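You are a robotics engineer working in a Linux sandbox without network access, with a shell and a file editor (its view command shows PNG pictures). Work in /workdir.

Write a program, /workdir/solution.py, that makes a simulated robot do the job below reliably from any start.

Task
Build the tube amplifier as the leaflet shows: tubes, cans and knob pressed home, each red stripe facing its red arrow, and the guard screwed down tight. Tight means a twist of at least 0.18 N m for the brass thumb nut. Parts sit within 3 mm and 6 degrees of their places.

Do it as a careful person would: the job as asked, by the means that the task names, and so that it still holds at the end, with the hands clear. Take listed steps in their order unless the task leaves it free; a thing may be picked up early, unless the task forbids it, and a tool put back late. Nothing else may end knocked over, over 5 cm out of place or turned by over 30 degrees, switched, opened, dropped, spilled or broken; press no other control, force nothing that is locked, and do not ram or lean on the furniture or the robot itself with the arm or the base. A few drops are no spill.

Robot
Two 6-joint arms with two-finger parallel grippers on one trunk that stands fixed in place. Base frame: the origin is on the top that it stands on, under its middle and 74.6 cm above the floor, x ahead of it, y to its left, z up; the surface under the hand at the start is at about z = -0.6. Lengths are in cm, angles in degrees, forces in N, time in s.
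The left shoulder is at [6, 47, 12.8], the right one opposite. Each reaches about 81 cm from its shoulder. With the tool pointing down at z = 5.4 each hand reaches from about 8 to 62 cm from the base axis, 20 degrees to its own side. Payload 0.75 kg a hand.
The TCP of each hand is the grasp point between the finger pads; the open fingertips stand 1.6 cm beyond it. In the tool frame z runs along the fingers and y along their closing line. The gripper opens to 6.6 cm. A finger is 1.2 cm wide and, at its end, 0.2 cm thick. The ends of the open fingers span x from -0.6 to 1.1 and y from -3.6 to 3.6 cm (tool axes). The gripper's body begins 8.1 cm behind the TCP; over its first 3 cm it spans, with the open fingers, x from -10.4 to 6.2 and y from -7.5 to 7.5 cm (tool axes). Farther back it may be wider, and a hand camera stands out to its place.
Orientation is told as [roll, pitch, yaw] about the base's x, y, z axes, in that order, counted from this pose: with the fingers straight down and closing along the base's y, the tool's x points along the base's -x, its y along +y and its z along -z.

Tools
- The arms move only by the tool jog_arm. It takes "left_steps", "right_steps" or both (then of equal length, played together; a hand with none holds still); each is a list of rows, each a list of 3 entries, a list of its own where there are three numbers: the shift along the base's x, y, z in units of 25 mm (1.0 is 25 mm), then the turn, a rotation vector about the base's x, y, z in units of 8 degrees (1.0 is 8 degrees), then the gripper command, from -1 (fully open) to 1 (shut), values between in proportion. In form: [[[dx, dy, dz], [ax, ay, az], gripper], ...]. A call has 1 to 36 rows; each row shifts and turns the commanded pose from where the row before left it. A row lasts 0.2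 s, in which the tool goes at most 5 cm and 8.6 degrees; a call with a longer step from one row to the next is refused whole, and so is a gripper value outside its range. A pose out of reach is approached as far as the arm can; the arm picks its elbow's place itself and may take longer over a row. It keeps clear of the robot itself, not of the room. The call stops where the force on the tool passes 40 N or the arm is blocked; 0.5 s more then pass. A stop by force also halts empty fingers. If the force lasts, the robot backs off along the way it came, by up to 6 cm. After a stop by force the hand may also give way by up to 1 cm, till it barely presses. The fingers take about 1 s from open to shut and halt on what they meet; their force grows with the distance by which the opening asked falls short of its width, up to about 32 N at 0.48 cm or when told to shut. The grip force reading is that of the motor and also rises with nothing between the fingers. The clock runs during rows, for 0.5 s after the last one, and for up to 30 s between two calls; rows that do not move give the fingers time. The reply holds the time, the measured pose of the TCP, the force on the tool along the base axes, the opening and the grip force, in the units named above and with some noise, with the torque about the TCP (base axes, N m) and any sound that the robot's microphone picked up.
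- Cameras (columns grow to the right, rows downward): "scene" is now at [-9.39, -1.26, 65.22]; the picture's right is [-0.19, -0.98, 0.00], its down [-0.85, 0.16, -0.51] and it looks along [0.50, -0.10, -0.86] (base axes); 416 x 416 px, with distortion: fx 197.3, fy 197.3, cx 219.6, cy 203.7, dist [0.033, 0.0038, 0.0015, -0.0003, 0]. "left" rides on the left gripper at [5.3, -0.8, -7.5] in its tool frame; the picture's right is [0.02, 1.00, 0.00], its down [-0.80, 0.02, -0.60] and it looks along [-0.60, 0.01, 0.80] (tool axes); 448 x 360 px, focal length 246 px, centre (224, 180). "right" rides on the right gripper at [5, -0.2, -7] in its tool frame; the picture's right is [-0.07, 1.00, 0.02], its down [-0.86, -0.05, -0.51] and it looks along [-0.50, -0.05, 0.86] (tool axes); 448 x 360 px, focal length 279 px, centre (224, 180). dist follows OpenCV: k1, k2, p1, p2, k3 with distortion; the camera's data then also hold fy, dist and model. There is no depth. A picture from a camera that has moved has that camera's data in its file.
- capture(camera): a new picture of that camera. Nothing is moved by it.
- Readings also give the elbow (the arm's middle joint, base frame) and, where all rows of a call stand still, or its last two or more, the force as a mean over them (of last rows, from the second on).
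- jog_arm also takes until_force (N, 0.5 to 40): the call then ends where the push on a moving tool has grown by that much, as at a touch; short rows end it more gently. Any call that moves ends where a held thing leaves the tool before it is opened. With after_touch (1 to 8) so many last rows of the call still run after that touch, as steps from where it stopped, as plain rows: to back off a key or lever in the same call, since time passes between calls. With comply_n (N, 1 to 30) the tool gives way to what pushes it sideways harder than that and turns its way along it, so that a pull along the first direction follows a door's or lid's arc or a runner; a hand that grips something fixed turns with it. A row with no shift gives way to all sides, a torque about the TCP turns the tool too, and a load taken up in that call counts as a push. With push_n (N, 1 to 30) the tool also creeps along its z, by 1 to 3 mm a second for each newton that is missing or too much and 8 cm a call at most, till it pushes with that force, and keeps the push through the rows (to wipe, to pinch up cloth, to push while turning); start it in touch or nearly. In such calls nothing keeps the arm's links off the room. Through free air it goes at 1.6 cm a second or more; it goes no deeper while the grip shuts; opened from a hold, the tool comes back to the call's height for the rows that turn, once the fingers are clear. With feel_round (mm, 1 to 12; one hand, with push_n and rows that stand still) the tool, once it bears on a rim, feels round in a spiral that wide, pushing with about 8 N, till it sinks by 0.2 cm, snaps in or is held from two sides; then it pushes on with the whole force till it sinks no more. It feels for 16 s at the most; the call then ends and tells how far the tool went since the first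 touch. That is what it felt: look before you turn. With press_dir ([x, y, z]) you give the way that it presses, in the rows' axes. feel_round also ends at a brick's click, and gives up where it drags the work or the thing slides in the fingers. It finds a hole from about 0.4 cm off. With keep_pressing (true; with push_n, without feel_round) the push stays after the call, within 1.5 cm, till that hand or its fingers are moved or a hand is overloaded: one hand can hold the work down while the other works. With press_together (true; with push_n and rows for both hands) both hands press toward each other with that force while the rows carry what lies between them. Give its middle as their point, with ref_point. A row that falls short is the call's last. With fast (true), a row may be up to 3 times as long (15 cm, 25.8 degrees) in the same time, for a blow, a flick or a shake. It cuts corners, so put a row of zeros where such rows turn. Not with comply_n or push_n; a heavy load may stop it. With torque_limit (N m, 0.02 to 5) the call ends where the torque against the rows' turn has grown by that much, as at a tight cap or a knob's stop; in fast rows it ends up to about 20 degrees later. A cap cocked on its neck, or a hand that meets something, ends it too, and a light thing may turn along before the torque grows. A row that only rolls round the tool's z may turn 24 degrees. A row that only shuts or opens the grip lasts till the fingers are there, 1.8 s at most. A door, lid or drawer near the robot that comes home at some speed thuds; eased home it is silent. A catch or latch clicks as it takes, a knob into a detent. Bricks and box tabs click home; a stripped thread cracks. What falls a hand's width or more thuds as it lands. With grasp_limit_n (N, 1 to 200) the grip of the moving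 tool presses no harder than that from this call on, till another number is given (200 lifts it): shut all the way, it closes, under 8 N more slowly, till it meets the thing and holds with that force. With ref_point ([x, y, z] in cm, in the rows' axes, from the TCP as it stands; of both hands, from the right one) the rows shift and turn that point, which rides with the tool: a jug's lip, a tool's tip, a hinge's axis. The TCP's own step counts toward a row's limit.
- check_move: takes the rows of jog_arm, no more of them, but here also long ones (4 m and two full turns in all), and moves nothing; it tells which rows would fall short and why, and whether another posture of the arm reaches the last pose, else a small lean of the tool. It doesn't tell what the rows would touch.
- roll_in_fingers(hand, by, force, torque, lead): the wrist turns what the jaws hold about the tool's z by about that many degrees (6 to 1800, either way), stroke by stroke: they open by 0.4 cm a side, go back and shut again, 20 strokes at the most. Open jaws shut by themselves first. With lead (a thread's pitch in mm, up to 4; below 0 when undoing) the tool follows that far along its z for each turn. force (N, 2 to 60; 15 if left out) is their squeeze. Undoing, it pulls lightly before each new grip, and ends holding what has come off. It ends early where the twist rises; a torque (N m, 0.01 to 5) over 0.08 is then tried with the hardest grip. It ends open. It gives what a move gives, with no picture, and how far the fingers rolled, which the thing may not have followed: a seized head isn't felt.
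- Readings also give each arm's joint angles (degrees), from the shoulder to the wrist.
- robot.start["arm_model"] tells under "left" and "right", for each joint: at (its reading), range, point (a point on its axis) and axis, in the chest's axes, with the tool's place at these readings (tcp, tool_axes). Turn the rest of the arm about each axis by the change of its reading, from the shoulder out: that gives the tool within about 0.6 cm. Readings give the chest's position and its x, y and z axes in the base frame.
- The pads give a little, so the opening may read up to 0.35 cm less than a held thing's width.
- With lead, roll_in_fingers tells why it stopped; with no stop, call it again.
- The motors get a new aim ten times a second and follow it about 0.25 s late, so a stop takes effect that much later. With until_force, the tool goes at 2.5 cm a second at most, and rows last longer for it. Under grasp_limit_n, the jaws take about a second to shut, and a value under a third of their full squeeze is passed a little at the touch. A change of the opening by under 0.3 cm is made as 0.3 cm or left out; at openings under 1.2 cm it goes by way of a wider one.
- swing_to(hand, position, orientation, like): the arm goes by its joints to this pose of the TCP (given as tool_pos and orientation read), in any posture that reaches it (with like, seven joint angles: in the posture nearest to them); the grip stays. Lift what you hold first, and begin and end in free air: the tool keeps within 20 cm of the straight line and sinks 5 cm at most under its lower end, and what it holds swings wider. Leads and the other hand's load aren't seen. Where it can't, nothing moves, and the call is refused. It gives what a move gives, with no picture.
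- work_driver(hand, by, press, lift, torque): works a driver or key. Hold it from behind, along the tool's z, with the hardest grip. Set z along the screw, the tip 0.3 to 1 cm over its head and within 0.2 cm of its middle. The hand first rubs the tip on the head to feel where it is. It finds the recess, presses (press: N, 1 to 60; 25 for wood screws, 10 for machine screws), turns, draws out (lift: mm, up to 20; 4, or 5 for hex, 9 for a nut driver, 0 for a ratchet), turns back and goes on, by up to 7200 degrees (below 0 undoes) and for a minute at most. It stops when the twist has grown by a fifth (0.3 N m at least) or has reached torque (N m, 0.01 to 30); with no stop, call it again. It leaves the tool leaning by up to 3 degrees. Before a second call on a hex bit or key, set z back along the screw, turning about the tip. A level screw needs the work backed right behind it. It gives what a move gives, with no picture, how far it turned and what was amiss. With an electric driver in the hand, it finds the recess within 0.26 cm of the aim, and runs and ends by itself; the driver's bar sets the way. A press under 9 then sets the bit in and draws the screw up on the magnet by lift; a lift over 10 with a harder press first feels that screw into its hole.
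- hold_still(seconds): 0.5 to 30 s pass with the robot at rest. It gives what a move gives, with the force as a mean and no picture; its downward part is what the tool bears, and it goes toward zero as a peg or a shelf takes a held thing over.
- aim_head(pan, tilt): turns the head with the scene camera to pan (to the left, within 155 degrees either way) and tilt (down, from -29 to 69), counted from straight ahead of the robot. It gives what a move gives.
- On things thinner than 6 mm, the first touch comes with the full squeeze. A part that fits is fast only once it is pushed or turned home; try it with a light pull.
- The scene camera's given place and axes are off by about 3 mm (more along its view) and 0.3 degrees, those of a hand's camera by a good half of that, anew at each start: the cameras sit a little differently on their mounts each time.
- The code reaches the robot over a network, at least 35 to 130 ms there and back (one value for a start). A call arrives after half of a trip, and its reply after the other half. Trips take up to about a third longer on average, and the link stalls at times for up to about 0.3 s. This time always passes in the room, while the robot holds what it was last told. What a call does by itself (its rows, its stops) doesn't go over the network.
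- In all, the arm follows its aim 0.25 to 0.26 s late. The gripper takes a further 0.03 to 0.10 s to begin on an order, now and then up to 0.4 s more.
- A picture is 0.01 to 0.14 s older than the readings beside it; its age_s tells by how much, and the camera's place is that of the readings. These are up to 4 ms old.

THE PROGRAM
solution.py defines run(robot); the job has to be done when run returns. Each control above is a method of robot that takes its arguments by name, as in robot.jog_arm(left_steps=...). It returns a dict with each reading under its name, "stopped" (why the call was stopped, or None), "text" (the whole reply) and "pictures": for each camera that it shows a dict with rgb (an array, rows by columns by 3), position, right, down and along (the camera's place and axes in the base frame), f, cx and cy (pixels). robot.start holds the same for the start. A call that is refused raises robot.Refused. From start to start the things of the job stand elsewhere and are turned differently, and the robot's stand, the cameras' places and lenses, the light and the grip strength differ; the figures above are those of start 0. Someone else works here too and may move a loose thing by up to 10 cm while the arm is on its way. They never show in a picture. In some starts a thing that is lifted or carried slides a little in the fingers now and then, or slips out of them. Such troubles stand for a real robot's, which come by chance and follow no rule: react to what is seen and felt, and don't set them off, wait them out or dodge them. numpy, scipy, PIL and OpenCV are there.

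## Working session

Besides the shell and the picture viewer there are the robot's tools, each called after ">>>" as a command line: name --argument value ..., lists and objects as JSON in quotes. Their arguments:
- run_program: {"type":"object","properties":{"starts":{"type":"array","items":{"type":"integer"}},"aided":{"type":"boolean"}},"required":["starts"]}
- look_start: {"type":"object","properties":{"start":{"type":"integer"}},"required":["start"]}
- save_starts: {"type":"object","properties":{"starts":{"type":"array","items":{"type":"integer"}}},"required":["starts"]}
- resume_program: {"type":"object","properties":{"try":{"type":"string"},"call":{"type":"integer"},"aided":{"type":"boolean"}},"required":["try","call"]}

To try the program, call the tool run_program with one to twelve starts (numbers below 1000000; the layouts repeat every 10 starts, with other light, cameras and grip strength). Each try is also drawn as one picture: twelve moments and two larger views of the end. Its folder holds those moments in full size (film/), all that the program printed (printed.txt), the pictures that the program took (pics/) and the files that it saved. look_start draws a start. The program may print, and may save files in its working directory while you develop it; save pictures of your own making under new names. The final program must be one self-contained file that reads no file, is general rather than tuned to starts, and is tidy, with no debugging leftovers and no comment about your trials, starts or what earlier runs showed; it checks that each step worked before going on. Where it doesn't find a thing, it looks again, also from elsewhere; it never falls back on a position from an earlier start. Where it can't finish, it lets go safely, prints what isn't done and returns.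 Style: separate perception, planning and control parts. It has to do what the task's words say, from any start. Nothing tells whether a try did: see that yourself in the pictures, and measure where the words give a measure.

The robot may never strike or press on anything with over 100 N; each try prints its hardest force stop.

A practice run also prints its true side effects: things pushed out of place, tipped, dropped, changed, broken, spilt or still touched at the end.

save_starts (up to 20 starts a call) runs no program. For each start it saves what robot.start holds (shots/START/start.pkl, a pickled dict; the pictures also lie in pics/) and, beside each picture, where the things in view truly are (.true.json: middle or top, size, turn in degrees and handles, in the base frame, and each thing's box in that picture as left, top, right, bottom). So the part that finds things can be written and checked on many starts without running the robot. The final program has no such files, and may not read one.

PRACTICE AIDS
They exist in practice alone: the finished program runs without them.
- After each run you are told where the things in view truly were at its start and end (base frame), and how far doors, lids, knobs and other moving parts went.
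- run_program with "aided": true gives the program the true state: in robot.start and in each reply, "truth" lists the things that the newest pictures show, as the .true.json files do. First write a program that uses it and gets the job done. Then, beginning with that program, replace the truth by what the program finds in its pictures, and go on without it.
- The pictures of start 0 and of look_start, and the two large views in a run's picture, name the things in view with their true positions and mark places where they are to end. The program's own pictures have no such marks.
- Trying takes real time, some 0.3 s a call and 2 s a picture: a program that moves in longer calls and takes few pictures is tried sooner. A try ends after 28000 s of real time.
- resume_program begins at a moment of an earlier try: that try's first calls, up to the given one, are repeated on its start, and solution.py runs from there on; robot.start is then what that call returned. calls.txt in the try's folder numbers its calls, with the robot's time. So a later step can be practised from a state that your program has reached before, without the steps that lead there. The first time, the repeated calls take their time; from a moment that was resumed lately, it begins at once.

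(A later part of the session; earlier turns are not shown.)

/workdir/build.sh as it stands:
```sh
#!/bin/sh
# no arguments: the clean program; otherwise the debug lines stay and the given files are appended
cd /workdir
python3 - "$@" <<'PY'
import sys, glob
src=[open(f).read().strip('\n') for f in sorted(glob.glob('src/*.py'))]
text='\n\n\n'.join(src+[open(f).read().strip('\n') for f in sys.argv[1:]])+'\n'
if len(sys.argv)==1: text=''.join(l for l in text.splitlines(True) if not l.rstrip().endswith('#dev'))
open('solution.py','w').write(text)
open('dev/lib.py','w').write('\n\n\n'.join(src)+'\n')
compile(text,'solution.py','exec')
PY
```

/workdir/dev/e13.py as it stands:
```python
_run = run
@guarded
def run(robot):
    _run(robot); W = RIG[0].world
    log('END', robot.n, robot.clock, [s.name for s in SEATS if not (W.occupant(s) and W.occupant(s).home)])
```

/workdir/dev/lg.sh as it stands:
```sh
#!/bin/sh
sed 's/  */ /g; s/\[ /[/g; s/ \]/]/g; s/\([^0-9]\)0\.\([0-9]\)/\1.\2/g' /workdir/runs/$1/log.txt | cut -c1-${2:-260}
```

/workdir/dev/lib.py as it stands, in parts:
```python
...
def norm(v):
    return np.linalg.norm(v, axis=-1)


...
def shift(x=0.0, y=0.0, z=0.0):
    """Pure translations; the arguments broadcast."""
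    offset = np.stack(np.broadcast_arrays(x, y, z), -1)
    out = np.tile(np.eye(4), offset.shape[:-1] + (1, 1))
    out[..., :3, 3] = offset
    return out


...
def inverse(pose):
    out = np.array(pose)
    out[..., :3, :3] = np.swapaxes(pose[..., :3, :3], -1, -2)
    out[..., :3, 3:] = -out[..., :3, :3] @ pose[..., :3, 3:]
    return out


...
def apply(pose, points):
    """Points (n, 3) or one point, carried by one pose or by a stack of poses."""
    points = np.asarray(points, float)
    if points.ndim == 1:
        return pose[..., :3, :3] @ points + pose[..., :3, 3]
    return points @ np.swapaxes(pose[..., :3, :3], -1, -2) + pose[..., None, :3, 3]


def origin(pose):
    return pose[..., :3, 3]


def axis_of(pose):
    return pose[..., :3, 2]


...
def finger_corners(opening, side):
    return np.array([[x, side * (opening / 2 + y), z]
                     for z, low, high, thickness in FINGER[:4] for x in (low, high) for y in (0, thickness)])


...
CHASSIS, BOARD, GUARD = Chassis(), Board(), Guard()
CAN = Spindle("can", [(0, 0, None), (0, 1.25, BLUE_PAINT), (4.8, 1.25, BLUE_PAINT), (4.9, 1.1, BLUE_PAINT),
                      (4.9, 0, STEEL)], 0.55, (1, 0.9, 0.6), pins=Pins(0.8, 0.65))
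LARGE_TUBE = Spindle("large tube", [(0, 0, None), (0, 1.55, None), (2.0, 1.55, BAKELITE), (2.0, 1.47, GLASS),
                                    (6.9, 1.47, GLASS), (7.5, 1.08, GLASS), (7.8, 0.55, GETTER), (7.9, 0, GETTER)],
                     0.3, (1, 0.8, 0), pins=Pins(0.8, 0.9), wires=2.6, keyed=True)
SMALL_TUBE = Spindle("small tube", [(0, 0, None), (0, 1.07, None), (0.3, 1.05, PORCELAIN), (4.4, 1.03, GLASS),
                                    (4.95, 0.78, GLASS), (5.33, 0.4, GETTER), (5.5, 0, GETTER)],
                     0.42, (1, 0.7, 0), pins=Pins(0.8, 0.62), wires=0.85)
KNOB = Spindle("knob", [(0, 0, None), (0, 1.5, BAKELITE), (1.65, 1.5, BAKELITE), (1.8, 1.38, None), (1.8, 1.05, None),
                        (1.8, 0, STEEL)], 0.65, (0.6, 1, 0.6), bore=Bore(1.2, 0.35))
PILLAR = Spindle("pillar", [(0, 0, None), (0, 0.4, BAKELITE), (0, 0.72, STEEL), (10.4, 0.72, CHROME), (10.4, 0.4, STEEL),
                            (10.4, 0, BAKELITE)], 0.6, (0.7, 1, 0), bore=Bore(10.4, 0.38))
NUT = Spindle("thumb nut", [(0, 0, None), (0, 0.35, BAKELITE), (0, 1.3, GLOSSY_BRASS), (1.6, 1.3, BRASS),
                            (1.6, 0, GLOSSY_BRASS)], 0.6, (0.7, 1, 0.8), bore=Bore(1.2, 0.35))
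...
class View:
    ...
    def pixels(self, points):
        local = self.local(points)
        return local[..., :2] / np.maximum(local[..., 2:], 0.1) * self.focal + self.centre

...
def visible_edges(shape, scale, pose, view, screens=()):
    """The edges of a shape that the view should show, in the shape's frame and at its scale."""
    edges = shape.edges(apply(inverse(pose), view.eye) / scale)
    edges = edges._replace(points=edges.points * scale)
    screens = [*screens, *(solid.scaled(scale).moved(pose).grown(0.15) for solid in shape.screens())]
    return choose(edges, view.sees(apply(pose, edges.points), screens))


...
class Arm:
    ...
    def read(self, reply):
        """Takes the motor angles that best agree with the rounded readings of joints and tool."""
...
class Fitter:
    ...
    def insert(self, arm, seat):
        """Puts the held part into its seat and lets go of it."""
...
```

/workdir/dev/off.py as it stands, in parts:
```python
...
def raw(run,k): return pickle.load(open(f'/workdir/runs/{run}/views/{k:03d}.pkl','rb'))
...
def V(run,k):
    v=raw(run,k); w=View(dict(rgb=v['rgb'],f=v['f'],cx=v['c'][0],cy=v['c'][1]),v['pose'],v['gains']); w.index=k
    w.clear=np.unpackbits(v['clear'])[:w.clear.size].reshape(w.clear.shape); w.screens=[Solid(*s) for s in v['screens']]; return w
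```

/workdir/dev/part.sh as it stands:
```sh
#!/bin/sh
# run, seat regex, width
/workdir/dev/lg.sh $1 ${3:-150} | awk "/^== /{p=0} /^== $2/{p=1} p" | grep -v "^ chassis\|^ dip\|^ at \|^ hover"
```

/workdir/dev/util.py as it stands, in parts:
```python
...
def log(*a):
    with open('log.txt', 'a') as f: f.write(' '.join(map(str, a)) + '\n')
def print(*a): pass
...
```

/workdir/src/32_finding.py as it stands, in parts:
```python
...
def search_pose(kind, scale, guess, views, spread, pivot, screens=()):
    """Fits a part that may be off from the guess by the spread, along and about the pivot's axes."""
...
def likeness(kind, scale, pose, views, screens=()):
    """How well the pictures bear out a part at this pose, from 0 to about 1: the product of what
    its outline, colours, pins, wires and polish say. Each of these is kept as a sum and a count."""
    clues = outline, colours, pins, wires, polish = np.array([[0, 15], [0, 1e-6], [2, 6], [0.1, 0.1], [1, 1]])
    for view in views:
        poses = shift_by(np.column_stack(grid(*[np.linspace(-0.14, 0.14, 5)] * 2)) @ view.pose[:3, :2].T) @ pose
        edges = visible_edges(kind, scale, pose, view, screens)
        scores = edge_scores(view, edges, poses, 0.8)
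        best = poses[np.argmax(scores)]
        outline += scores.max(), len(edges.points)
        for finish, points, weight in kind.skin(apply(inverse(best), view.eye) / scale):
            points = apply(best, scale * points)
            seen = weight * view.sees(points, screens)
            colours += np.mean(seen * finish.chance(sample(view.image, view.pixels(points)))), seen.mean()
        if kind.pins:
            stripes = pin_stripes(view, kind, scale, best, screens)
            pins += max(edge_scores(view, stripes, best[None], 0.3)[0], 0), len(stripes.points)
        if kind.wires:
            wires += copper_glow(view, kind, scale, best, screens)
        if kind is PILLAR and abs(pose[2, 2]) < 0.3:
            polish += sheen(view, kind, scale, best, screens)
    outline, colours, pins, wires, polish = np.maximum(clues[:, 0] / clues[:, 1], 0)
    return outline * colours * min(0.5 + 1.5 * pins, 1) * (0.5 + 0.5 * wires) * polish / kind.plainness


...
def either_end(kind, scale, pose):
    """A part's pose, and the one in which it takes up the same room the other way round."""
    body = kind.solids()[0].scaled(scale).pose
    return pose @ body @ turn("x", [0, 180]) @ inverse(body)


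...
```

View /tmp/m.png

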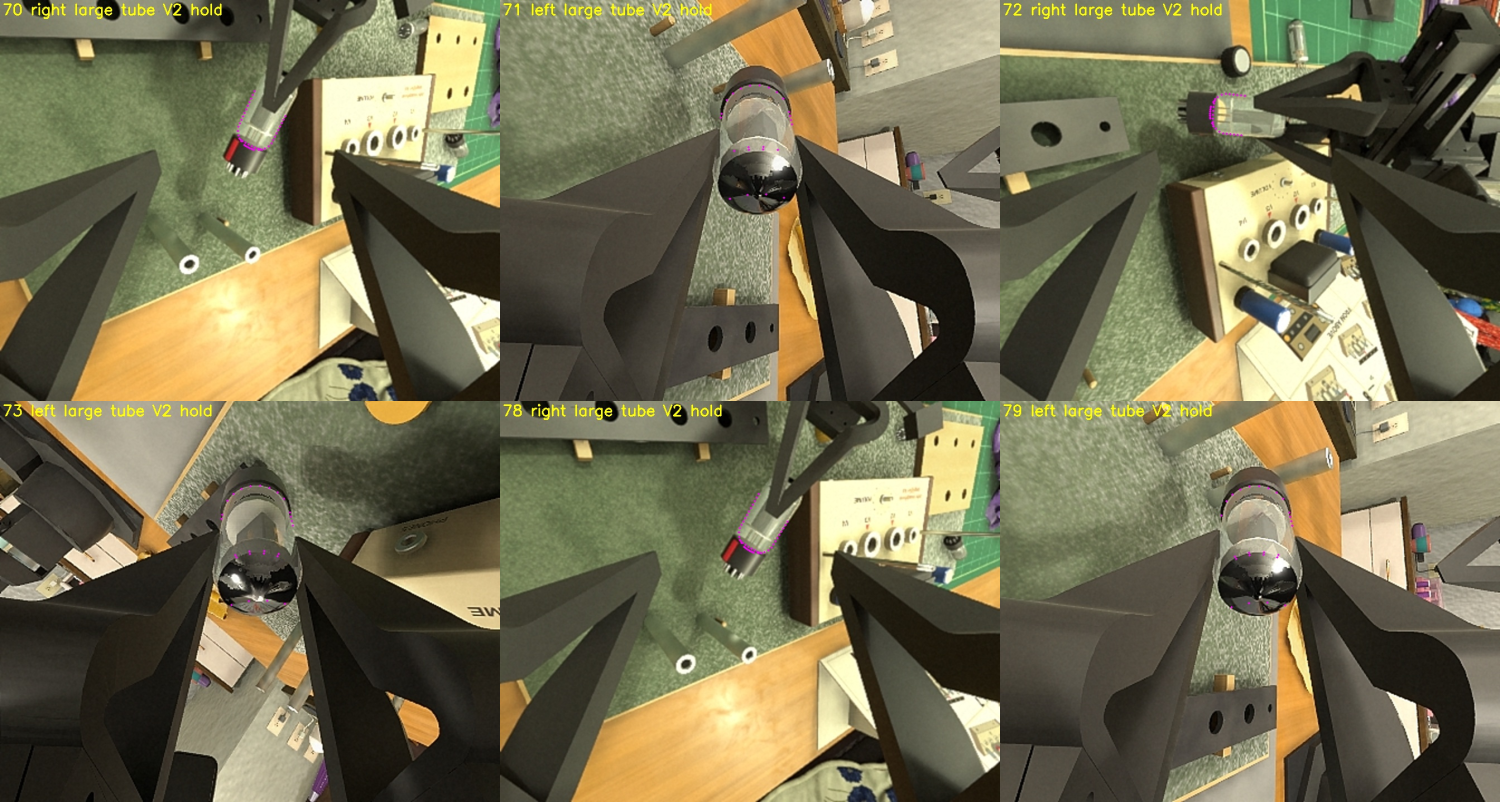

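```bash
cd /workdir && cat dev/off.py; sed -n 246,270p src/24_kit.py; grep -n "Finish(" src/*.py | cut -c1-170; grep -n -A16 "^class Finish" src/*.py | cut -d- -f3- | cut -c1-150; grep -h "    hold" runs/027_*/log.txt | wc -l
```

```text
"""offline: A = load(run, view index) -> Assembly with the arms where they were; V(run, k) -> View"""
import sys,os,pickle
os.makedirs('/tmp/mock',exist_ok=True); os.chdir('/tmp/mock')
exec(open('/workdir/dev/lib.py').read()); exec(open('/workdir/dev/util.py').read())
del print
def log(*a): print(*a)
def show(*a): pass
class R0:
    class Refused(Exception): pass
    def __init__(s): s.start=pickle.load(open('/workdir/shots/0/start.pkl','rb')); s.p=s.start['pictures']; s.ch=None; s.truth=[]; s.n=s.clock=0
    def capture(s,camera): return dict(pictures=s.p)
def raw(run,k): return pickle.load(open(f'/workdir/runs/{run}/views/{k:03d}.pkl','rb'))
def load(run,k):
    v=raw(run,k); R=R0(); R.truth=v['truth']; hold=Arm.hold; held=[]; Arm.hold=lambda a,p:held.append((a,p))
    A=restore(R,f'/workdir/runs/{run}/views/{k:03d}.pkl'); Arm.hold=hold
    a=A.rig.arms[v['hand']]; o=A.rig.other(a); a.motors=v['motors']; a.opening=a.asked_opening=v['opening']; o.motors=o.kinematics.joints(v['other'])-o.kinematics.offset
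    for arm,p in held: arm.hold(p); arm.opening=min(arm.opening,2*getattr(p.kind,'radius',2)*A.world.scale)
    return A
def V(run,k):
    v=raw(run,k); w=View(dict(rgb=v['rgb'],f=v['f'],cx=v['c'][0],cy=v['c'][1]),v['pose'],v['gains']); w.index=k
    w.clear=np.unpackbits(v['clear'])[:w.clear.size].reshape(w.clear.shape); w.screens=[Solid(*s) for s in v['screens']]; return w
        return [box([-self.HALF_LENGTH, -self.HALF_WIDTH, 0], [self.HALF_LENGTH, self.HALF_WIDTH, self.THICKNESS])]

    def attitudes(self):
        return [(1.0, shift(z=1.0) @ turn("z", np.arange(0, 360, 5)) @ shift(Chassis.LARGE_X))]


Pins = namedtuple("Pins", "length radius")
Bore = namedtuple("Bore", "depth radius")
STRIPE = np.array([[1.64, 0, z] for z in (0.5, 0.8, 1.1, 1.4, 1.7)])     # along the rib on a large tube's base

CHASSIS, BOARD, GUARD = Chassis(), Board(), Guard()
CAN = Spindle("can", [(0, 0, None), (0, 1.25, BLUE_PAINT), (4.8, 1.25, BLUE_PAINT), (4.9, 1.1, BLUE_PAINT),
                      (4.9, 0, STEEL)], 0.55, (1, 0.9, 0.6), pins=Pins(0.8, 0.65))
LARGE_TUBE = Spindle("large tube", [(0, 0, None), (0, 1.55, None), (2.0, 1.55, BAKELITE), (2.0, 1.47, GLASS),
                                    (6.9, 1.47, GLASS), (7.5, 1.08, GLASS), (7.8, 0.55, GETTER), (7.9, 0, GETTER)],
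                     0.3, (1, 0.8, 0), pins=Pins(0.8, 0.9), wires=2.6, keyed=True)
SMALL_TUBE = Spindle("small tube", [(0, 0, None), (0, 1.07, None), (0.3, 1.05, PORCELAIN), (4.4, 1.03, GLASS),
                                    (4.95, 0.78, GLASS), (5.33, 0.4, GETTER), (5.5, 0, GETTER)],
                     0.42, (1, 0.7, 0), pins=Pins(0.8, 0.62), wires=0.85)
KNOB = Spindle("knob", [(0, 0, None), (0, 1.5, BAKELITE), (1.65, 1.5, BAKELITE), (1.8, 1.38, None), (1.8, 1.05, None),
                        (1.8, 0, STEEL)], 0.65, (0.6, 1, 0.6), bore=Bore(1.2, 0.35))
PILLAR = Spindle("pillar", [(0, 0, None), (0, 0.4, BAKELITE), (0, 0.72, STEEL), (10.4, 0.72, CHROME), (10.4, 0.4, STEEL),
                            (10.4, 0, BAKELITE)], 0.6, (0.7, 1, 0), bore=Bore(10.4, 0.38))
NUT = Spindle("thumb nut", [(0, 0, None), (0, 0.35, BAKELITE), (0, 1.3, GLOSSY_BRASS), (1.6, 1.3, BRASS),
                            (1.6, 0, GLOSSY_BRASS)], 0.6, (0.7, 1, 0.8), bore=Bore(1.2, 0.35))
src/24_kit.py:19:GLASS = Finish([0.18, 0.18, 0.18, -0.7], 16, (90, 95, 87), (190, 194, 187))
src/24_kit.py:20:PORCELAIN = Finish([0.45, 0.45, 0.45, -1.0], 14, (135, 133, 130), (255, 255, 255))
src/24_kit.py:21:STEEL = Finish(BRIGHT, 13, (100, 100, 100), (255, 255, 255))
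src/24_kit.py:22:CHROME = Finish(ANY_COLOUR, 40, (30, 30, 30), (255, 255, 255))
src/24_kit.py:23:GETTER = Finish(ANY_COLOUR, 200, (0, 0, 0), (255, 255, 255))
src/24_kit.py:24:BAKELITE = Finish([-0.3, -0.3, -0.3, -0.6], 11, (8, 8, 8), (78, 75, 71))
src/24_kit.py:25:GREY_PAINT = Finish([0, 0, 0, -1.4], 7, (45, 45, 44), (115, 114, 114))
src/24_kit.py:26:BLUE_PAINT = Finish([-0.45, -0.3, 0.7, 0], 22, (30, 45, 85), (56, 88, 165), (130, 150, 205))
src/24_kit.py:27:RED_PAINT = Finish([0.7, -0.6, -0.2, 0], 22, (75, 22, 20), (180, 35, 30), (220, 95, 85))
src/24_kit.py:28:BRASS = Finish([0.55, 0.2, -0.7, 0], 16, (50, 38, 12), (120, 85, 25), (190, 140, 50))
src/24_kit.py:29:GLOSSY_BRASS = Finish([0.6, 0.4, -0.15, 0], 24, (135, 105, 35), (195, 165, 60), (190, 190, 110), (195, 195, 185),
src/20_shapes.py:13:class Finish:
    """A kind of surface: the colour by which it stands out, and its shades from dim to bright."""

    def __init__(self, contrast, tolerance, *shades):
        self.contrast = np.array(contrast, float)
        colours = np.column_stack(grid(*[np.arange(2, 256, 4, dtype=np.float32)] * 3))
        misses = []
        for dim, bright in zip(np.array(shades), np.array(shades[1:])):
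            share = np.clip((colours - dim) @ (bright - dim) / np.sum((bright - dim) ** 2), 0, 1)
            misses.append(norm(colours - dim - share[:, None] * (bright - dim)))
        spread = tolerance * (0.5 + colours.mean(1) / 200)
        self.chances = (1 / (1 + (np.min(misses, 0) / spread) ** 4)).astype(np.float32).reshape(64, 64, 64)

    def chance(self, rgb):
        """How well colours agree with this finish, from 0 to 1."""
        return self.chances[tuple(np.moveaxis(np.clip(rgb[..., :3], 0, 255).astype(int) // 4, -1, 0))]

211
```

```bash
cd /workdir && python3 - <<'E'
import sys; sys.path.insert(0,'/workdir/dev'); from ed import *
sub('src/32_finding.py', "    outline, colours, pins, wires, polish = np.maximum(", "    likeness.clues = clues  #dev\n    outline, colours, pins, wires, polish = np.maximum(")
E
./build.sh dev/util.py dev/e13.py; cat > dev/m1.py <<'E'
exec(open('/workdir/dev/off.py').read())
import re,glob
out=[]
for run in sorted(glob.glob('/workdir/runs/027_*'))+['/workdir/runs/024_start47']:
    r=os.path.basename(run)
    for l in open(run+'/log.txt'):
        m=re.match(r'\s+hold (\d+) .*\] ([\d. ]+) 2 err \[(.*?)\]',l)
        if not m or len(m[2].split())<3: continue
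        err=np.array(m[3].split(),float)
        if not (np.abs(err[:3]).max()<.8 and abs(err[3])<8): continue
        k=int(m[1]); v=raw(r,k+1); views=[V(r,k),V(r,k+1)]
        K={x.name:x for x in (CAN,LARGE_TUBE,SMALL_TUBE)}
        name,pose=[(p[0],p[1]) for p in v['parts'] if p[3]][0]; kind=K[name]; pads=v['tool']@shift(.3,0,1); sc=v['scale']; row=[]
        for g,sp in ((pose,[0.15, 0.06, 0.15, 0.6, 2, 0.6]),(either_end(kind,sc,pose)[1],[0.5, 0.08, 0.6, 0.8, 12, 0.8])):
            p=search_pose(kind,sc,g,views,sp,inverse(g)@pads).pose; L=likeness(kind,sc,p,views); c=likeness.clues
            row+=[L,*(c[:4,0]/c[:4,1]),c[0,1],c[2,1],((origin(p-g))@axis_of(g))]
        out.append((r,k,name,np.array(row)))
pickle.dump(out,open('/tmp/holds.pkl','wb'))
for name in K:
    a=np.array([o[3] for o in out if o[2]==name]); print(name,len(a),'L outline colours pins wires n npins dz'); print(np.percentile(a,[5,50,95],axis=0).round(2))
for o in out:
    if o[3][8]>o[3][0]*1.1: print(o[0][-2:],o[1],o[2][:3],*o[3].round(2))
E
python3 dev/m1.py | sed 's/  */ /g; s/\([^0-9]\)0\./\1./g'
```

```text
can 40 L outline colours pins wires n npins dz
[[ .04 .08 .31 .05 1. 54.9 6. -.1 .02 .09 .27 .05 1. 54.8 21.4 -.06]
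 [ .6 .55 .71 .28 1. 71.5 39. .01 .32 .57 .51 .05 1. 63.5 39. .03]
 [ 1.02 .66 .92 .5 1. 88.05 39.55 .09 .44 .68 .7 .33 1. 79.15 63.4 .67]]
large tube 62 L outline colours pins wires n npins dz
[[ . -.01 .61 .12 -.25 92. 6. -.15 . -.16 .44 .05 -.57 67.1 17.45 -1.73]
 [ .27 .2 .79 .33 .25 126. 31. .02 .13 .16 .69 .09 -.01 83.5 36. -1.3 ]
 [ .57 .32 .95 .64 .81 141.8 39. .18 .52 .43 .96 .33 .66 149.95 44.7 .77]]
small tube 24 L outline colours pins wires n npins dz
[[ .01 -.01 .61 .05 -.15 67.35 6. -.15 . . .66 .03 -.4 60. 26.15 .29]
 [ .25 .29 .86 .17 .58 83. 34. -.01 .11 .17 .79 .06 .12 73.5 39. .59]
 [ .63 .44 .99 .39 .86 94.7 39. .18 .22 .34 .98 .21 .42 109.8 72. 1.02]]
30 74 lar .47 .32 .75 .35 .18 129.0 28.0 .12 .52 .49 .89 .14 -.6 82.0 36.0 -1.73
31 55 can .04 .08 .48 .05 1.0 76.0 39.0 .04 .12 .27 .44 .05 1.0 77.0 39.0 .73
31 98 sma .0 -.03 .6 .33 .42 83.0 6.0 .13 .15 .22 .75 .05 .32 60.0 40.0 .67
31 124 sma .12 .16 .65 .05 .59 86.0 39.0 .18 .22 .22 .97 .07 .44 67.0 27.0 .45
31 126 sma .1 .22 .67 .05 -.13 84.0 39.0 .17 .13 .19 .78 .06 .19 62.0 32.0 .41
32 70 lar .32 .39 .67 .15 -.03 131.0 28.0 .03 .75 .46 .98 .37 -.58 83.0 33.0 -1.41
32 78 lar .3 .31 .66 .23 .07 133.0 28.0 -.0 .68 .5 .9 .28 -.57 84.0 33.0 -1.37
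34 60 lar .22 .18 .75 .21 .2 122.0 39.0 .1 .44 .38 .97 .07 .2 66.0 30.0 -1.61
34 95 lar .07 .05 .73 .38 .13 128.0 39.0 .16 .29 .22 .87 .2 .14 72.0 35.0 -1.73
34 108 lar .04 .03 .78 .38 .26 130.0 39.0 -.02 .16 .2 .82 .06 -.08 75.0 31.0 -1.54
35 63 lar .29 .21 .83 .36 -.21 135.0 39.0 .03 .4 .31 .96 .15 .14 81.0 34.0 -1.57
35 75 lar .22 .14 .74 .45 .25 130.0 39.0 .17 .55 .35 .99 .25 .1 78.0 33.0 -1.82
36 51 can .3 .39 .67 .09 1.0 64.0 23.0 .12 .33 .62 .51 .05 1.0 59.0 39.0 -.03
36 54 can .0 -.03 .58 .25 1.0 67.0 39.0 -.14 .06 .14 .39 .05 1.0 65.0 39.0 .44
36 87 lar .16 .12 .83 .59 -.25 135.0 30.0 .06 .37 .29 .94 .06 .39 82.0 34.0 -1.62
38 92 sma .0 -.02 .51 .14 -.63 82.0 23.0 -.04 .05 .11 .67 .05 -.62 69.0 37.0 .42
39 62 lar .13 .18 .64 .12 -.08 128.0 17.0 .07 .37 .42 .71 .14 .02 80.0 39.0 -1.4
39 72 lar .16 .24 .67 .07 -.02 133.0 28.0 -.09 .24 .31 .7 .11 -.2 80.0 39.0 -1.29
39 118 sma .24 .33 .98 .07 -.16 85.0 28.0 -.02 .4 .44 .96 .06 .33 69.0 33.0 .61
47 35 can .31 .48 .6 .05 1.0 71.0 39.0 .0 .38 .69 .52 .06 1.0 60.0 36.0 .04
47 44 can .03 .05 .31 .34 1.0 64.0 39.0 -.16 .04 .12 .31 .05 1.0 66.0 39.0 .67
47 118 sma .06 .03 .72 .33 .91 91.0 6.0 -.15 .07 .1 .79 .06 .22 77.0 72.0 .91
```

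```bash
cd /workdir && cat > dev/m2.py <<'E'
import re,glob,sys,numpy as np
for run in sorted(sum((glob.glob(f'/workdir/runs/{a}_*') for a in sys.argv[1:]),[])):
    ok=True
    for l in open(run+'/log.txt'):
        if l.startswith('=='): seat=l[3:17]; ok=True
        m=re.match(r'\s+hold (\d+) .*\] ([\d. ]+) err \[(.*?)\] \[(.*?)\]',l)
        if not m: continue
        e=[np.array(m[k].split(),float) for k in (3,4)]; good=[not(np.abs(x[:3]).max()>.8 or abs(x[3])>8) for x in e]
        if ok and not all(good): print(run[-11:],seat,m[1],m[2],e[0].tolist(),e[1].tolist())
        ok=good[1]
E
python3 dev/m2.py 023 024 027; sed -n 60,186p src/30_vision.py | grep -v "^$"
```

```text
023_start22 can C2 176 414 105 0.48 0.48 2 [-0.7, 0.9, -0.1, 1.3] [-0.7, 0.9, -0.0, 0.6]
023_start22 small tube V4  189 0.0 0.0 2 [0.2, 0.1, 0.2, -0.8] [0.4, 0.4, 0.4, -10.2]
023_start25 can C1 72 180. 60 0.21 0.25 2 [0.8, 2.6, 1.9, 1.2] [0.8, 2.5, 1.9, -0.3]
023_start26 large tube V3  75 0.01 0.0 2 [1.2, -0.1, 1.5, -84.2] [1.4, -0.1, 1.4, -83.5]
023_start28 can C2 323 687 131 0.03 0.43 2 [0.1, 0.0, -1.1, 0.9] [-0.1, -0.1, -0.6, 1.8]
023_start28 pillar by V1 1 211 0.0 0.44 2 [-2.2, 0.3, 0.8, -44.6] [-2.3, 0.3, 0.2, -26.3]
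023_start28 pillar by V1 1 221 0.16 0.68 2 [-0.9, 0.4, -0.1, -0.7] [-0.1, 0.5, 0.0, -0.5]
023_start28 thumb nut by V 300 0.43 0.42 1 [0.2, 0.2, -0.2, -177.8] [0.2, 0.2, -0.1, -177.3]
027_start31 small tube V1  98 0.0 0.05 0.15 2 [-0.0, 0.0, 0.0, -1.6] [0.1, 0.0, -0.3, 150.9]
027_start32 large tube V2  70 0.32 0.38 0.75 2 [0.1, -0.0, 0.0, -0.0] [0.1, -0.1, -2.1, 35.0]
027_start32 large tube V2  78 0.3 0.24 0.68 2 [-0.2, -0.0, -0.1, 1.9] [-0.0, -0.1, -2.2, 39.7]
027_start32 large tube V2  90 0.0 0.0 0.0 2 [1.1, 0.1, -0.6, 6.7] [5.0, -17.7, 9.0, 71.5]
027_start34 large tube V2  60 0.22 0.2 0.44 2 [0.1, -0.1, -0.1, 1.2] [0.7, -0.2, -2.4, 77.4]
027_start34 large tube V3  95 0.07 0.12 0.29 2 [0.4, -0.1, 0.1, -1.5] [0.3, -0.2, -2.4, 81.2]
027_start34 large tube V3  108 0.04 0.08 0.16 2 [0.1, -0.1, -0.1, 0.5] [0.3, 0.0, -2.4, 84.8]
027_start35 large tube V3  75 0.22 0.28 0.55 2 [-0.1, 0.1, -0.1, -1.2] [-0.1, 0.1, -2.7, 41.1]
027_start35 large tube V3  100 0.0 0.0 0.0 2 [-0.0, -0.0, 0.4, 4.2] [-0.6, -0.4, 1.8, -0.3]
027_start36 large tube V3  87 0.16 0.24 0.37 2 [-0.1, 0.0, -0.1, -2.0] [0.1, 0.0, -2.5, 21.2]
027_start39 large tube V2  62 0.13 0.19 0.37 2 [0.2, 0.2, 0.1, 1.5] [-0.2, 0.2, -2.0, 87.0]
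    def blank(self, corners, border):
        """Marks what the hull of these corners covers as not showing the work."""
        hull = cv2.convexHull(np.clip(self.pixels(corners), -5000, 5000).astype(np.int32))
        cv2.fillConvexPoly(self.clear, hull, 0)
        cv2.polylines(self.clear, [hull], True, 0, 2 * border + 1)
    def sees(self, points, screens=()):
        seen = sample(self.clear, self.pixels(points)) > 0
        for solid in (*self.screens, *screens):
            seen &= ~solid.hides(points, self.eye)
        return seen
    @lru_cache(maxsize=12)
    def slopes(self, blur):
        """How the picture, smoothed by `blur` pixels, changes to the right and downward."""
        smooth = cv2.GaussianBlur(self.image, (0, 0), blur)
        return [cv2.Sobel(smooth, cv2.CV_32F, *order, scale=np.hypot(blur, 1) / 8) * self.clear[..., None]
                for order in ((1, 0), (0, 1))]
    @lru_cache(maxsize=48)
    def presence(self, finish):
        """For each pixel, how surely it shows a small thing of this finish."""
        rgb = self.image[..., :3]
        backdrop = cv2.medianBlur(np.minimum(rgb[::4, ::4], 255).astype(np.uint8), 27)
        unlike = norm(rgb - cv2.resize(backdrop, self.clear.shape[::-1]))
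        shown = finish.chance(rgb) * np.tanh(cv2.GaussianBlur(unlike, (0, 0), 3) / 14) ** 2 * self.clear
        return cv2.GaussianBlur(shown, (0, 0), 2)
    def normals(self, pose, edges):
        """Pixels of the edges of a shape at one pose or many, and their outward unit normals."""
        pixels = self.pixels(apply(pose, edges.points))
        along = self.pixels(apply(pose, edges.points + 0.01 * edges.tangents)) - pixels
        out = self.pixels(apply(pose, edges.points + 0.01 * edges.outward)) - pixels
        normals = unit(along[..., ::-1] * [-1, 1])
        return pixels, normals * np.where(dot(normals, out) < 0, -1, 1)[..., None]
def visible_edges(shape, scale, pose, view, screens=()):
    """The edges of a shape that the view should show, in the shape's frame and at its scale."""
    edges = shape.edges(apply(inverse(pose), view.eye) / scale)
    edges = edges._replace(points=edges.points * scale)
    screens = [*screens, *(solid.scaled(scale).moved(pose).grown(0.15) for solid in shape.screens())]
    return choose(edges, view.sees(apply(pose, edges.points), screens))
def edge_strength(change, colour):
    """How well changes of colour across edges agree with what is expected there."""
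    return np.where(colour.any(-1), dot(change, colour), norm(change) / np.sqrt(3))
def nearest_edges(view, pixels, normals, colour, reach):
    """Offsets along the normals to the picture's edges, and the strengths of those edges."""
    steps = np.arange(-reach - 1, reach + 1.01, 0.5)
    profiles = sample(view.image, pixels[:, None] + steps[:, None] * normals[:, None])
    strength = edge_strength(profiles[:, 2:] - profiles[:, :-2], colour[:, None])
    before, here, after = strength[:, :-2], strength[:, 1:-1], strength[:, 2:]
    steps = steps[2:-2]
    peaks = np.where((here >= before) & (here > after), np.maximum(here, 0), 0)
    best = np.arange(len(pixels)), np.argmax(np.sqrt(peaks) * np.exp(-0.7 * (steps / reach) ** 2), 1)
    bend = np.minimum(before[best] - 2 * here[best] + after[best], -1e-6)
    return steps[best[1]] + 0.25 * np.clip((before[best] - after[best]) / bend, -1, 1), peaks[best]
def edge_scores(view, edges, poses, blur):
    """For each pose, the summed agreement of the edges with the picture smoothed by `blur` pixels.
    Agreement on one side of the shape alone does not count."""
    scores = np.zeros(len(poses))
    for first in range(0, len(poses) if len(edges.points) else 0, 1000):
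        pixels, normals = view.normals(poses[first:first + 1000], edges)
        right, down = (sample(slope, pixels) for slope in view.slopes(blur))
        across = right * normals[..., :1] + down * normals[..., 1:]
        along = down * normals[..., :1] - right * normals[..., 1:]
        agreement = np.tanh((edge_strength(across, edges.colour) - np.abs(edge_strength(along, edges.colour))) / 6)
        lopsided = ((agreement - agreement.mean(1, keepdims=True))[..., None] * normals).sum(1)
        scores[first:first + 1000] = agreement.sum(1) - norm(lopsided)
    return scores
# information: inverse covariance of the pose's twist from the pictures alone;
# support: the share of the expected edges that were found; count: how many were expected
Fit = namedtuple("Fit", "pose information support count")
def fit_shape(shape, scale, guess, views, spread, reaches=(6, 4, 3, 2), screens=(), start=None, pivot=np.eye(4)):
    """The pose near the guess at which the shape's edges lie on those of the pictures.
    `spread` is how far the guess may be off, along and about the axes of `pivot`, a pose in the shape.
    """
    pose = guess if start is None else start
    prior = np.diag(1.0 / np.square(spread))
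    for reach in reaches:
        rows, offsets, found = [], [], []
        for view in views:
            edges = visible_edges(shape, scale, pose, view, screens)
            pixels, normals = view.normals(pose, edges)
            offset, strength = nearest_edges(view, pixels, normals, edges.colour, reach)
            nudged = view.pixels(apply(pose @ pivot @ twist(1e-3 * np.eye(6)) @ inverse(pivot), edges.points))
            rows.append(dot(nudged - pixels, normals).T / 1e-3)
            offsets.append(offset)
            found.append(strength > 2.5)
        rows, offsets, found = map(np.concatenate, (rows, offsets, found))
        drift, step = untwist(inverse(guess @ pivot) @ pose @ pivot), np.zeros(6)
        for tolerance in reach * np.array([1.0, 0.6, 0.4, 0.25, 0.2]):
            weights = found / (1 + ((offsets - rows @ step) / tolerance) ** 2) / (2.5 * tolerance) ** 2
            information = rows.T @ (rows * weights[:, None])
            step = np.linalg.solve(information + prior, rows.T @ (weights * offsets) - prior @ drift)
        pose = pose @ pivot @ twist(step) @ inverse(pivot)
    agreeing = found & (np.abs(offsets - rows @ step) < 0.8)
    return Fit(pose, information, agreeing.sum() / max(len(agreeing), 1), len(agreeing))
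def colour_gains(view, scale, chassis):
    """The gains that make the transformer grey and give the top plate its usual brightness."""
    grey, plate = (np.median(sample(view.rgb, view.pixels(apply(chassis, scale * spots[:, :3]))), 0) + 1
                   for spots in (CHASSIS.GREY_SPOTS, CHASSIS.PATCHES[:24]))
    balance = np.clip(grey.mean() / grey * [1, 1.015, 0.98], 0.85, 1.15)
    return balance * 190 / np.mean(plate * balance)
def find_chassis_near(view, scale, guess, screens=()):
    """Fits the chassis in a view whose camera may be turned by several degrees."""
    edges = visible_edges(CHASSIS, scale, guess, view, screens)
    nod, pan, roll = grid(np.arange(-8, 8.1, 1.0), np.arange(-8, 8.1, 1.0), np.arange(-6, 6.1, 3.0))
    poses = view.pose @ turn("x", nod) @ turn("y", pan) @ turn("z", roll) @ inverse(view.pose) @ guess
    best = poses[np.argmax(edge_scores(view, choose(edges, slice(None, None, 2)), poses, 2.0))]
    return fit_shape(CHASSIS, scale, best, [view], [2, 2, 2, 4, 4, 4], (10, 7, 5, 3, 2, 2), screens)
```

```bash
cd /workdir && for s in 30 31 34 35 36 38 39; do dev/part.sh 027_start$s "large" 120 | awk -v s=$s '/^==/{printf "\n%s %s:", s, $4} /stripe/{st[n++%2]=$0} /^ hold/{h=$2} /^ rim/{printf " v%s%s%s | %s %s", h, st[n%2], st[(n+1)%2], $(NF-1), $NF} /^ (felt|pushed|released|pressed)/{printf " %s:%s %s", substr($1,1,2), $(NF-1), $NF}' | sed 's/stripe//g'; done; echo; dev/part.sh 027_start39 "large tube V2" 130 | tail -32
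```

```text
30 V2: v64  .56 [[56.3 1.]]  .14 [[56.3 1.]] | t0 y-1 fe:t1 y-1 pu:t0 y-1 re:t0 y-1
30 V3: v74  .58 [[-1.3 .8]]  .0 [[-1.3 .8]] | t3 y4 fe:t2 y4 pu:t0 y4 re:t0 y4
31 V2: v76  .3 [[-5.6 .9]]  .29 [[.5 .1]] | t2 y1 fe:t0 y1 pu:t0 y1 re:t0 y1
31 V3: v91  .49 [[2.9 1.]]  .0 [[2.9 1.]] | t1 y-1 fe:t1 y-1 pu:t0 y0 re:t0 y0
34 V2: v79  .55 [[1.7 1.]]  .03 [[1.7 1.]] | t12 y-14 fe:t10 y-15 pu:t4 y-16 re:t0 y-14 pr:t0 y-14
34 V3:
35 V2: v65  .51 [[57.2 .8]]  .0 [[57.2 .8]] | t1 y1 fe:t1 y0 pu:t0 y0 re:t0 y0
35 V3: v100  .4 [[6.6 .6]]  .4 [[7. .8]] | t5 y-8 fe:t5 y-8 pu:t3 y-8 re:t49 y21
36 V2: v74  .6 [[1.4 1.]]  .02 [[1.4 1.]] | t2 y-1 fe:t1 y-1 pu:t0 y-1 re:t0 y-1
36 V3:
38 V2: v62  .55 [[-1.5 1.]]  .09 [[-1.5 1.]] | t1 y-2 fe:t1 y-2 pu:t0 y-2 re:t0 y-2
38 V3: v75  .58 [[79.6 1.]]  .0 [[79.6 1.]] | t0 y-1 fe:t1 y-1 pu:t0 y-1 re:t0 y-1
39 V2: v80  .51 [[5.7 1.]]  .03 [[5.7 1.]] | t4 y-4 fe:t0 y-3 pu:t0 y-3 re:t0 y-3
39 V3: v93  .52 [[9.9 .8]]  .04 [[9.9 .8]] | t4 y-8 fe:t4 y-8 fe:t4 y-8 fe:t3 y-8 pu:t0 y-8 re:t0 y-8
 stripe .0 []
 stripe .01 []
 hold 66 [.04 -.02 .04 .11 -.83 -.03] .27 .41 .47 2 err [-.3 0. -2.2 81.1] [-.3 0. -2.2 81.9]
 stripe .0 []
 stripe .04 []
 hold 68 [.09 -.03 .08 .06 -2.39 -.02] .35 .27 .25 2 err [-.5 -.1 -2.1 96.2] [-.4 -.1 -2.1 95.1]
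 stripe .0 []
 stripe .02 []
 hold 70 [.48 -.09 1.6 -44.58 -172.9 6.65] .32 .31 .6 2 err [-.1 -.1 -2.2 94.3] [.1 -.1 -.2 -.4]
 stripe .04 []
 stripe .14 []
 hold 72 [.17 -.01 .06 .01 -1.89 0.] .16 .19 .24 2 err [-.2 -.1 -.1 -.2] [-.1 -.1 -0. .3]
 stripe .56 [[100.7 1.]]
 stripe .1 [[100.7 1.]]
 seating cost inf
 pass 5.2 90@[-.0,.1,.9] [20.26 -14.3 7.74]
 hold 74 [-.02 .02 .05 0. .28 .03] .22 .32 .18 2 err [-.2 0. -0. -.5] [-.2 .1 0. -.5]
 take: off [-.03 -.01 -.02 .89 -.3 -1.24] .3
 shut 2.85 22.3
 seating cost inf
 pass 3.3 9@[.0,.0,5.6] [18.58 19.01 5.62]
 hold 77 [.02 -.05 -.09 .31 2.34 .75] .48 .37 .03 2 err [0. .3 -.3 .6] [0. .2 -.2 2.6]
 take: off [.1 -.02 .04 1.53 -.15 -3.36] .01
 shut 2.56 23.0
 hold 80 [.17 -.03 .09 -.01 -1.56 -.01] .07 .33 .0 2 err [0. .2 .1 1.6] [.1 .2 .1 2.]
 stripe .51 [[5.7 1.]]
 stripe .03 [[5.7 1.]]
 seating cost 1.0
 rim [-.44 .32 .79] T[-.3 .2 .2] t4 y-4
 felt False [-.13 .12 .59] T[-0. -0. .1] t0 y-3
 pushed [-.12 .12 .59] T[-0. -0. .1] t0 y-3
 released T[-0. -0. .1] t0 y-3
```

```bash
cd /workdir && cat > dev/crop.py <<'E'
"""crop.py run:view ... : the held part with the believed model and fingers drawn"""
exec(open('/workdir/dev/off.py').read())
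K={x.name:x for x in (CAN,LARGE_TUBE,SMALL_TUBE,PILLAR,KNOB,NUT,GUARD)}; ims=[]
for a in sys.argv[1:]:
    r,k=a.split(':'); r=r.replace('s','_start'); k=int(k); v=raw(r,k); w=V(r,k); nx=raw(r,k+1)
    name,pose=[(p[0],p[1]) for p in v['parts'] if p[3] or p[4]][0]; kind=K[name]; sc=v['scale']
    c=w.pixels(apply(pose,sc*Z*kind.length*.55)); h=int(w.focal[0]*6.5/norm(origin(pose)-w.eye)) if np.ndim(w.focal) else int(w.focal*6.5/norm(origin(pose)-w.eye)); z=370/(2*h)
    M=np.array([[z,0,185-z*c[0]],[0,z,185-z*c[1]]]); im=cv2.warpAffine(w.rgb,M,(370,370),flags=cv2.INTER_CUBIC)
    def dots(P,col):
        for q in w.pixels(P)@M[:,:2].T+M[:,2]: cv2.circle(im,tuple((q*16).astype(int).tolist()),18,col,-1,cv2.LINE_AA,4)
    dots(apply(pose,visible_edges(kind,sc,pose,w).points),(255,0,255))
    for s in (-1,1): dots(apply(v['other'],finger_corners(nx['opening'],s)),(0,255,255))
    cv2.putText(im,a,(3,14),0,.5,(255,255,0),1); ims.append(im)
ims+=[ims[0]*0]*(-len(ims)%4); cv2.imwrite('/tmp/m.png',np.vstack([np.hstack(ims[k:k+4]) for k in range(0,len(ims),4)])[...,::-1])
E
python3 dev/crop.py 027s39:93 027s39:80 027s34:79 027s35:100 027s30:74 027s34:95 027s31:98 027s38:92; dev/part.sh 027_start34 "large tube V2" 130 | grep -A3 "hold 79"; dev/part.sh 027_start35 "large tube V3" 130 | grep -B12 -A12 "hold 100";  dev/part.sh 027_start39 "large tube V3" 130 | grep "hold 93"; grep -h "^cal" runs/027_*/log.txt | cut -c1-130
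```

```text
 hold 79 [-.15 -.02 .38 .14 3.6 .15] .05 .19 .0 2 err [0. -0. -.2 -.9] [0. -0. -0. -2.3]
 stripe .55 [[1.7 1.]]
 stripe .03 [[1.7 1.]]
 seating cost .3
 set down [13.6 -2.04 .77]
 confirm .86 [-.13 -0. -.23] 1
 stripe .54 [[-4.4 .8]]
 stripe .42 [[-4.8 .3]]
 pick 2.5 left 90@[-.0,.1,1.0] 5.1 [13.35 -2.02 .78]
 take: off [0. -.02 .01 -.14 .06 .26] .51
 shut 3.0 28.1
 seating cost inf
 pass 3.0 0@[.0,-.0,6.0] [27.53 -7.47 12.58]
 hold 97 [.18 .03 -.4 .19 6.77 .05] .04 .5 .0 2 err [-0. 0. -0. -1.9] [.1 0. -.1 3.9]
 take: off [-.05 -.05 .19 -.62 -.12 1.33] .0
 shut 2.79 27.8
 hold 100 [-0. .13 -.29 -.33 -.69 -.18] .0 .0 .0 2 err [-0. -0. .4 4.2] [-.6 -.4 1.8 -.3]
 stripe .4 [[6.6 .6]]
 stripe .4 [[7. .8]]
 seating cost .3
 rim [-.28 .18 -.03] T[-.6 .2 .9] t5 y-8
 felt True [.03 -.21 -.11] T[-.3 -.1 .8] t5 y-8
 pushed [.06 -.4 -.17] T[-.3 -.2 .8] t3 y-8
 released T[.9 1.8 -.3] t49 y21
 confirm .0 [.07 .06 .15] 11
SETBACK 635 69 the large tube V3 is not in its seat ['secure', 'press_home', 'rests_well']
 confirm .0 [-.14 -.35 .4] 18
 search [(np.float64(.08), [47.3, -5.9, 6.7]), (np.float64(.08), [47.3, -11.1, 6.8]), (np.float64(.0), [26.3, -21.6, 2.0])]
cal [.3 .3 .3 -.1 -.4 -1.8 .3 4.1] [0. -.2 -.3 .2 0. 1.8 -1.4 3.2] .39 C[40.8, -8.7] -86.0 W[41.1 -8.3 5.2] -85.8
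 hold 93 [.19 .05 -.13 -.47 2.05 .01] .3 .34 .23 2 err [-.4 -0. .3 1.3] [-.2 .1 .2 .4]
cal [ 0.2 -0.   1.   0.1 -0.1 -2.9  0.5 -3.3] [ 0.1  0.2 -0.7 -0.4  0.2  2.   0.9  4.2] 0.42 C[41.1, -12.3] 102.0 W[ 40.8 -12.1   
cal [ 0.1 -0.5  0.2  0.5 -0.1  0.1 -0.  -3. ] [-0.2  0.3  0.3 -0.2 -0.2 -1.6  0.9 -0.2] 0.35 C[37.2, 10.9] 156.0 W[37.2 10.8  5.5]
cal [ 0.2  0.   0.1  0.  -0.  -1.  -1.6 -3.3] [-0.1  0.4 -0.7 -0.4  0.   2.9 -2.6  3.1] 0.33 C[40.1, 6.2] -95.0 W[40.8  6.5  5.1] 
cal [ 0.2 -0.5  0.8  0.8 -0.2 -1.8 -0.7  1.8] [-0.3  0.2  0.3 -0.2 -0.1 -2.2  0.8  0.6] 0.47 C[40.2, 12.2] -85.0 W[40.3 12.   4.9]
cal [ 0.2 -0.5  0.9  0.8 -0.2 -1.8 -0.7  1.8] [-0.3  0.3  0.4 -0.2 -0.2 -2.2  0.8  0.5] 0.56 C[40.1, 12.2] -85.0 W[40.3 12.   4.9]
cal [ 0.2 -0.6  0.9  0.8 -0.1 -1.8 -0.7  1.8] [-0.3  0.3  0.4 -0.1 -0.2 -2.2  0.8  0.5] 0.6 C[40.1, 12.2] -85.0 W[40.3 12.1  4.9] 
cal [ 0.2 -0.6  0.9  0.8 -0.1 -1.8 -0.7  1.9] [-0.3  0.3  0.4 -0.1 -0.2 -2.2  0.8  0.5] 0.6 C[40.1, 12.2] -85.0 W[40.2 12.1  4.9] 
cal [ 0.2 -0.6  0.9  0.8 -0.1 -1.8 -0.7  1.9] [-0.3  0.3  0.4 -0.1 -0.2 -2.2  0.8  0.5] 0.59 C[40.1, 12.2] -85.0 W[40.2 12.1  4.9]
cal [ 0.2 -0.6  0.9  0.8 -0.1 -1.8 -0.7  1.9] [-0.3  0.3  0.4 -0.1 -0.2 -2.2  0.8  0.5] 0.58 C[40.1, 12.2] -85.0 W[40.2 12.1  4.9]
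cal [ 0.2 -0.6  0.9  0.8 -0.1 -1.8 -0.7  1.9] [-0.3  0.3  0.4 -0.1 -0.2 -2.2  0.8  0.6] 0.56 C[40.1, 12.2] -85.0 W[40.2 12.1  4.9]
cal [ 0.3  0.4  0.3 -0.2 -0.4 -1.8  0.3  4.1] [ 0.  -0.2 -0.3  0.2  0.   1.8 -1.4  3.2] 0.36 C[40.9, -8.7] -86.0 W[41.2 -8.3  5.2]
cal [ 0.3  0.3  0.3 -0.1 -0.4 -1.8  0.3  4.1] [ 0.  -0.2 -0.3  0.2  0.   1.8 -1.4  3.2] 0.39 C[40.8, -8.7] -86.0 W[41.1 -8.3  5.2]
cal [ 0.2  0.3  0.3 -0.1 -0.4 -1.8  0.2  4.1] [-0.  -0.2 -0.3  0.2  0.   1.8 -1.4  3.2] 0.36 C[40.8, -8.7] -86.0 W[41.1 -8.3  5.2]
cal [ 0.2  0.2  0.3 -0.1 -0.4 -1.8  0.2  4.1] [-0.  -0.2 -0.3  0.3  0.   1.8 -1.4  3.2] 0.37 C[40.8, -8.7] -86.0 W[41.2 -8.3  5.2]
cal [ 0.2  0.2  0.3 -0.  -0.4 -1.8  0.2  4.1] [-0.  -0.2 -0.3  0.2  0.   1.8 -1.4  3.2] 0.37 C[40.8, -8.7] -86.0 W[41.2 -8.4  5.2]
cal [ 0.2  0.2  0.3 -0.  -0.4 -1.8  0.2  4.1] [-0.  -0.2 -0.3  0.3  0.   1.8 -1.4  3.2] 0.37 C[40.8, -8.7] -86.0 W[41.2 -8.4  5.2]
cal [ 0.2  0.2  0.3 -0.  -0.4 -1.8  0.2  4.1] [-0.  -0.2 -0.3  0.3  0.   1.8 -1.4  3.2] 0.37 C[40.8, -8.7] -86.0 W[41.2 -8.3  5.2]
cal [ 0.2  0.2  0.3 -0.  -0.4 -1.8  0.2  4.1] [ 0.  -0.3 -0.3  0.3  0.   1.8 -1.4  3.2] 0.38 C[40.8, -8.7] -86.0 W[41.2 -8.3  5.2]
cal [ 0.1  0.1  0.3  0.  -0.4 -1.8  0.2  4.1] [ 0.  -0.3 -0.3  0.3  0.   1.8 -1.4  3.2] 0.38 C[40.8, -8.7] -86.0 W[41.2 -8.3  5.2]
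cal [ 0.1  0.1  0.3  0.1 -0.4 -1.8  0.2  4.1] [ 0.  -0.3 -0.3  0.3  0.   1.8 -1.4  3.2] 0.37 C[40.8, -8.7] -86.0 W[41.2 -8.4  5.2]
cal [ 0.1  0.1  0.3  0.1 -0.4 -1.8  0.2  4.1] [ 0.  -0.3 -0.3  0.3  0.   1.8 -1.4  3.2] 0.37 C[40.8, -8.7] -86.0 W[41.2 -8.4  5.2]
cal [ 0.1  0.1  0.3  0.  -0.4 -1.8  0.2  4.1] [ 0.  -0.3 -0.3  0.3  0.   1.8 -1.4  3.2] 0.38 C[40.8, -8.7] -86.0 W[41.2 -8.3  5.2]
cal [ 0.1  0.1  0.3  0.  -0.4 -1.8  0.2  4.1] [ 0.  -0.3 -0.3  0.3  0.   1.8 -1.4  3.2] 0.37 C[40.8, -8.7] -86.0 W[41.2 -8.3  5.2]
cal [ 0.1  0.4  0.7 -0.4  0.4 -1.2 -1.5  0.7] [-0.4 -0.2  0.4  0.1  0.5 -2.4  0.1 -1.3] 0.38 C[44.0, 18.8] -77.0 W[44.1 18.6  5.4]
cal [ 0.1 -0.2 -0.8  0.1 -0.4  4.3 -1.7  5.4] [ 0.   0.3 -1.  -0.1 -0.4  1.3  0.6 -3. ] 0.5 C[42.5, 6.3] 104.0 W[43.   5.8  5.5] 1
cal [ 0.1  0.2  0.7 -0.2 -0.1 -0.2 -2.6 -0.3] [-0.1  0.1 -0.6 -0.  -0.1 -0.3  0.8 -1. ] 0.32 C[39.0, -3.4] -91.0 W[39.3 -3.8  5.4]
```

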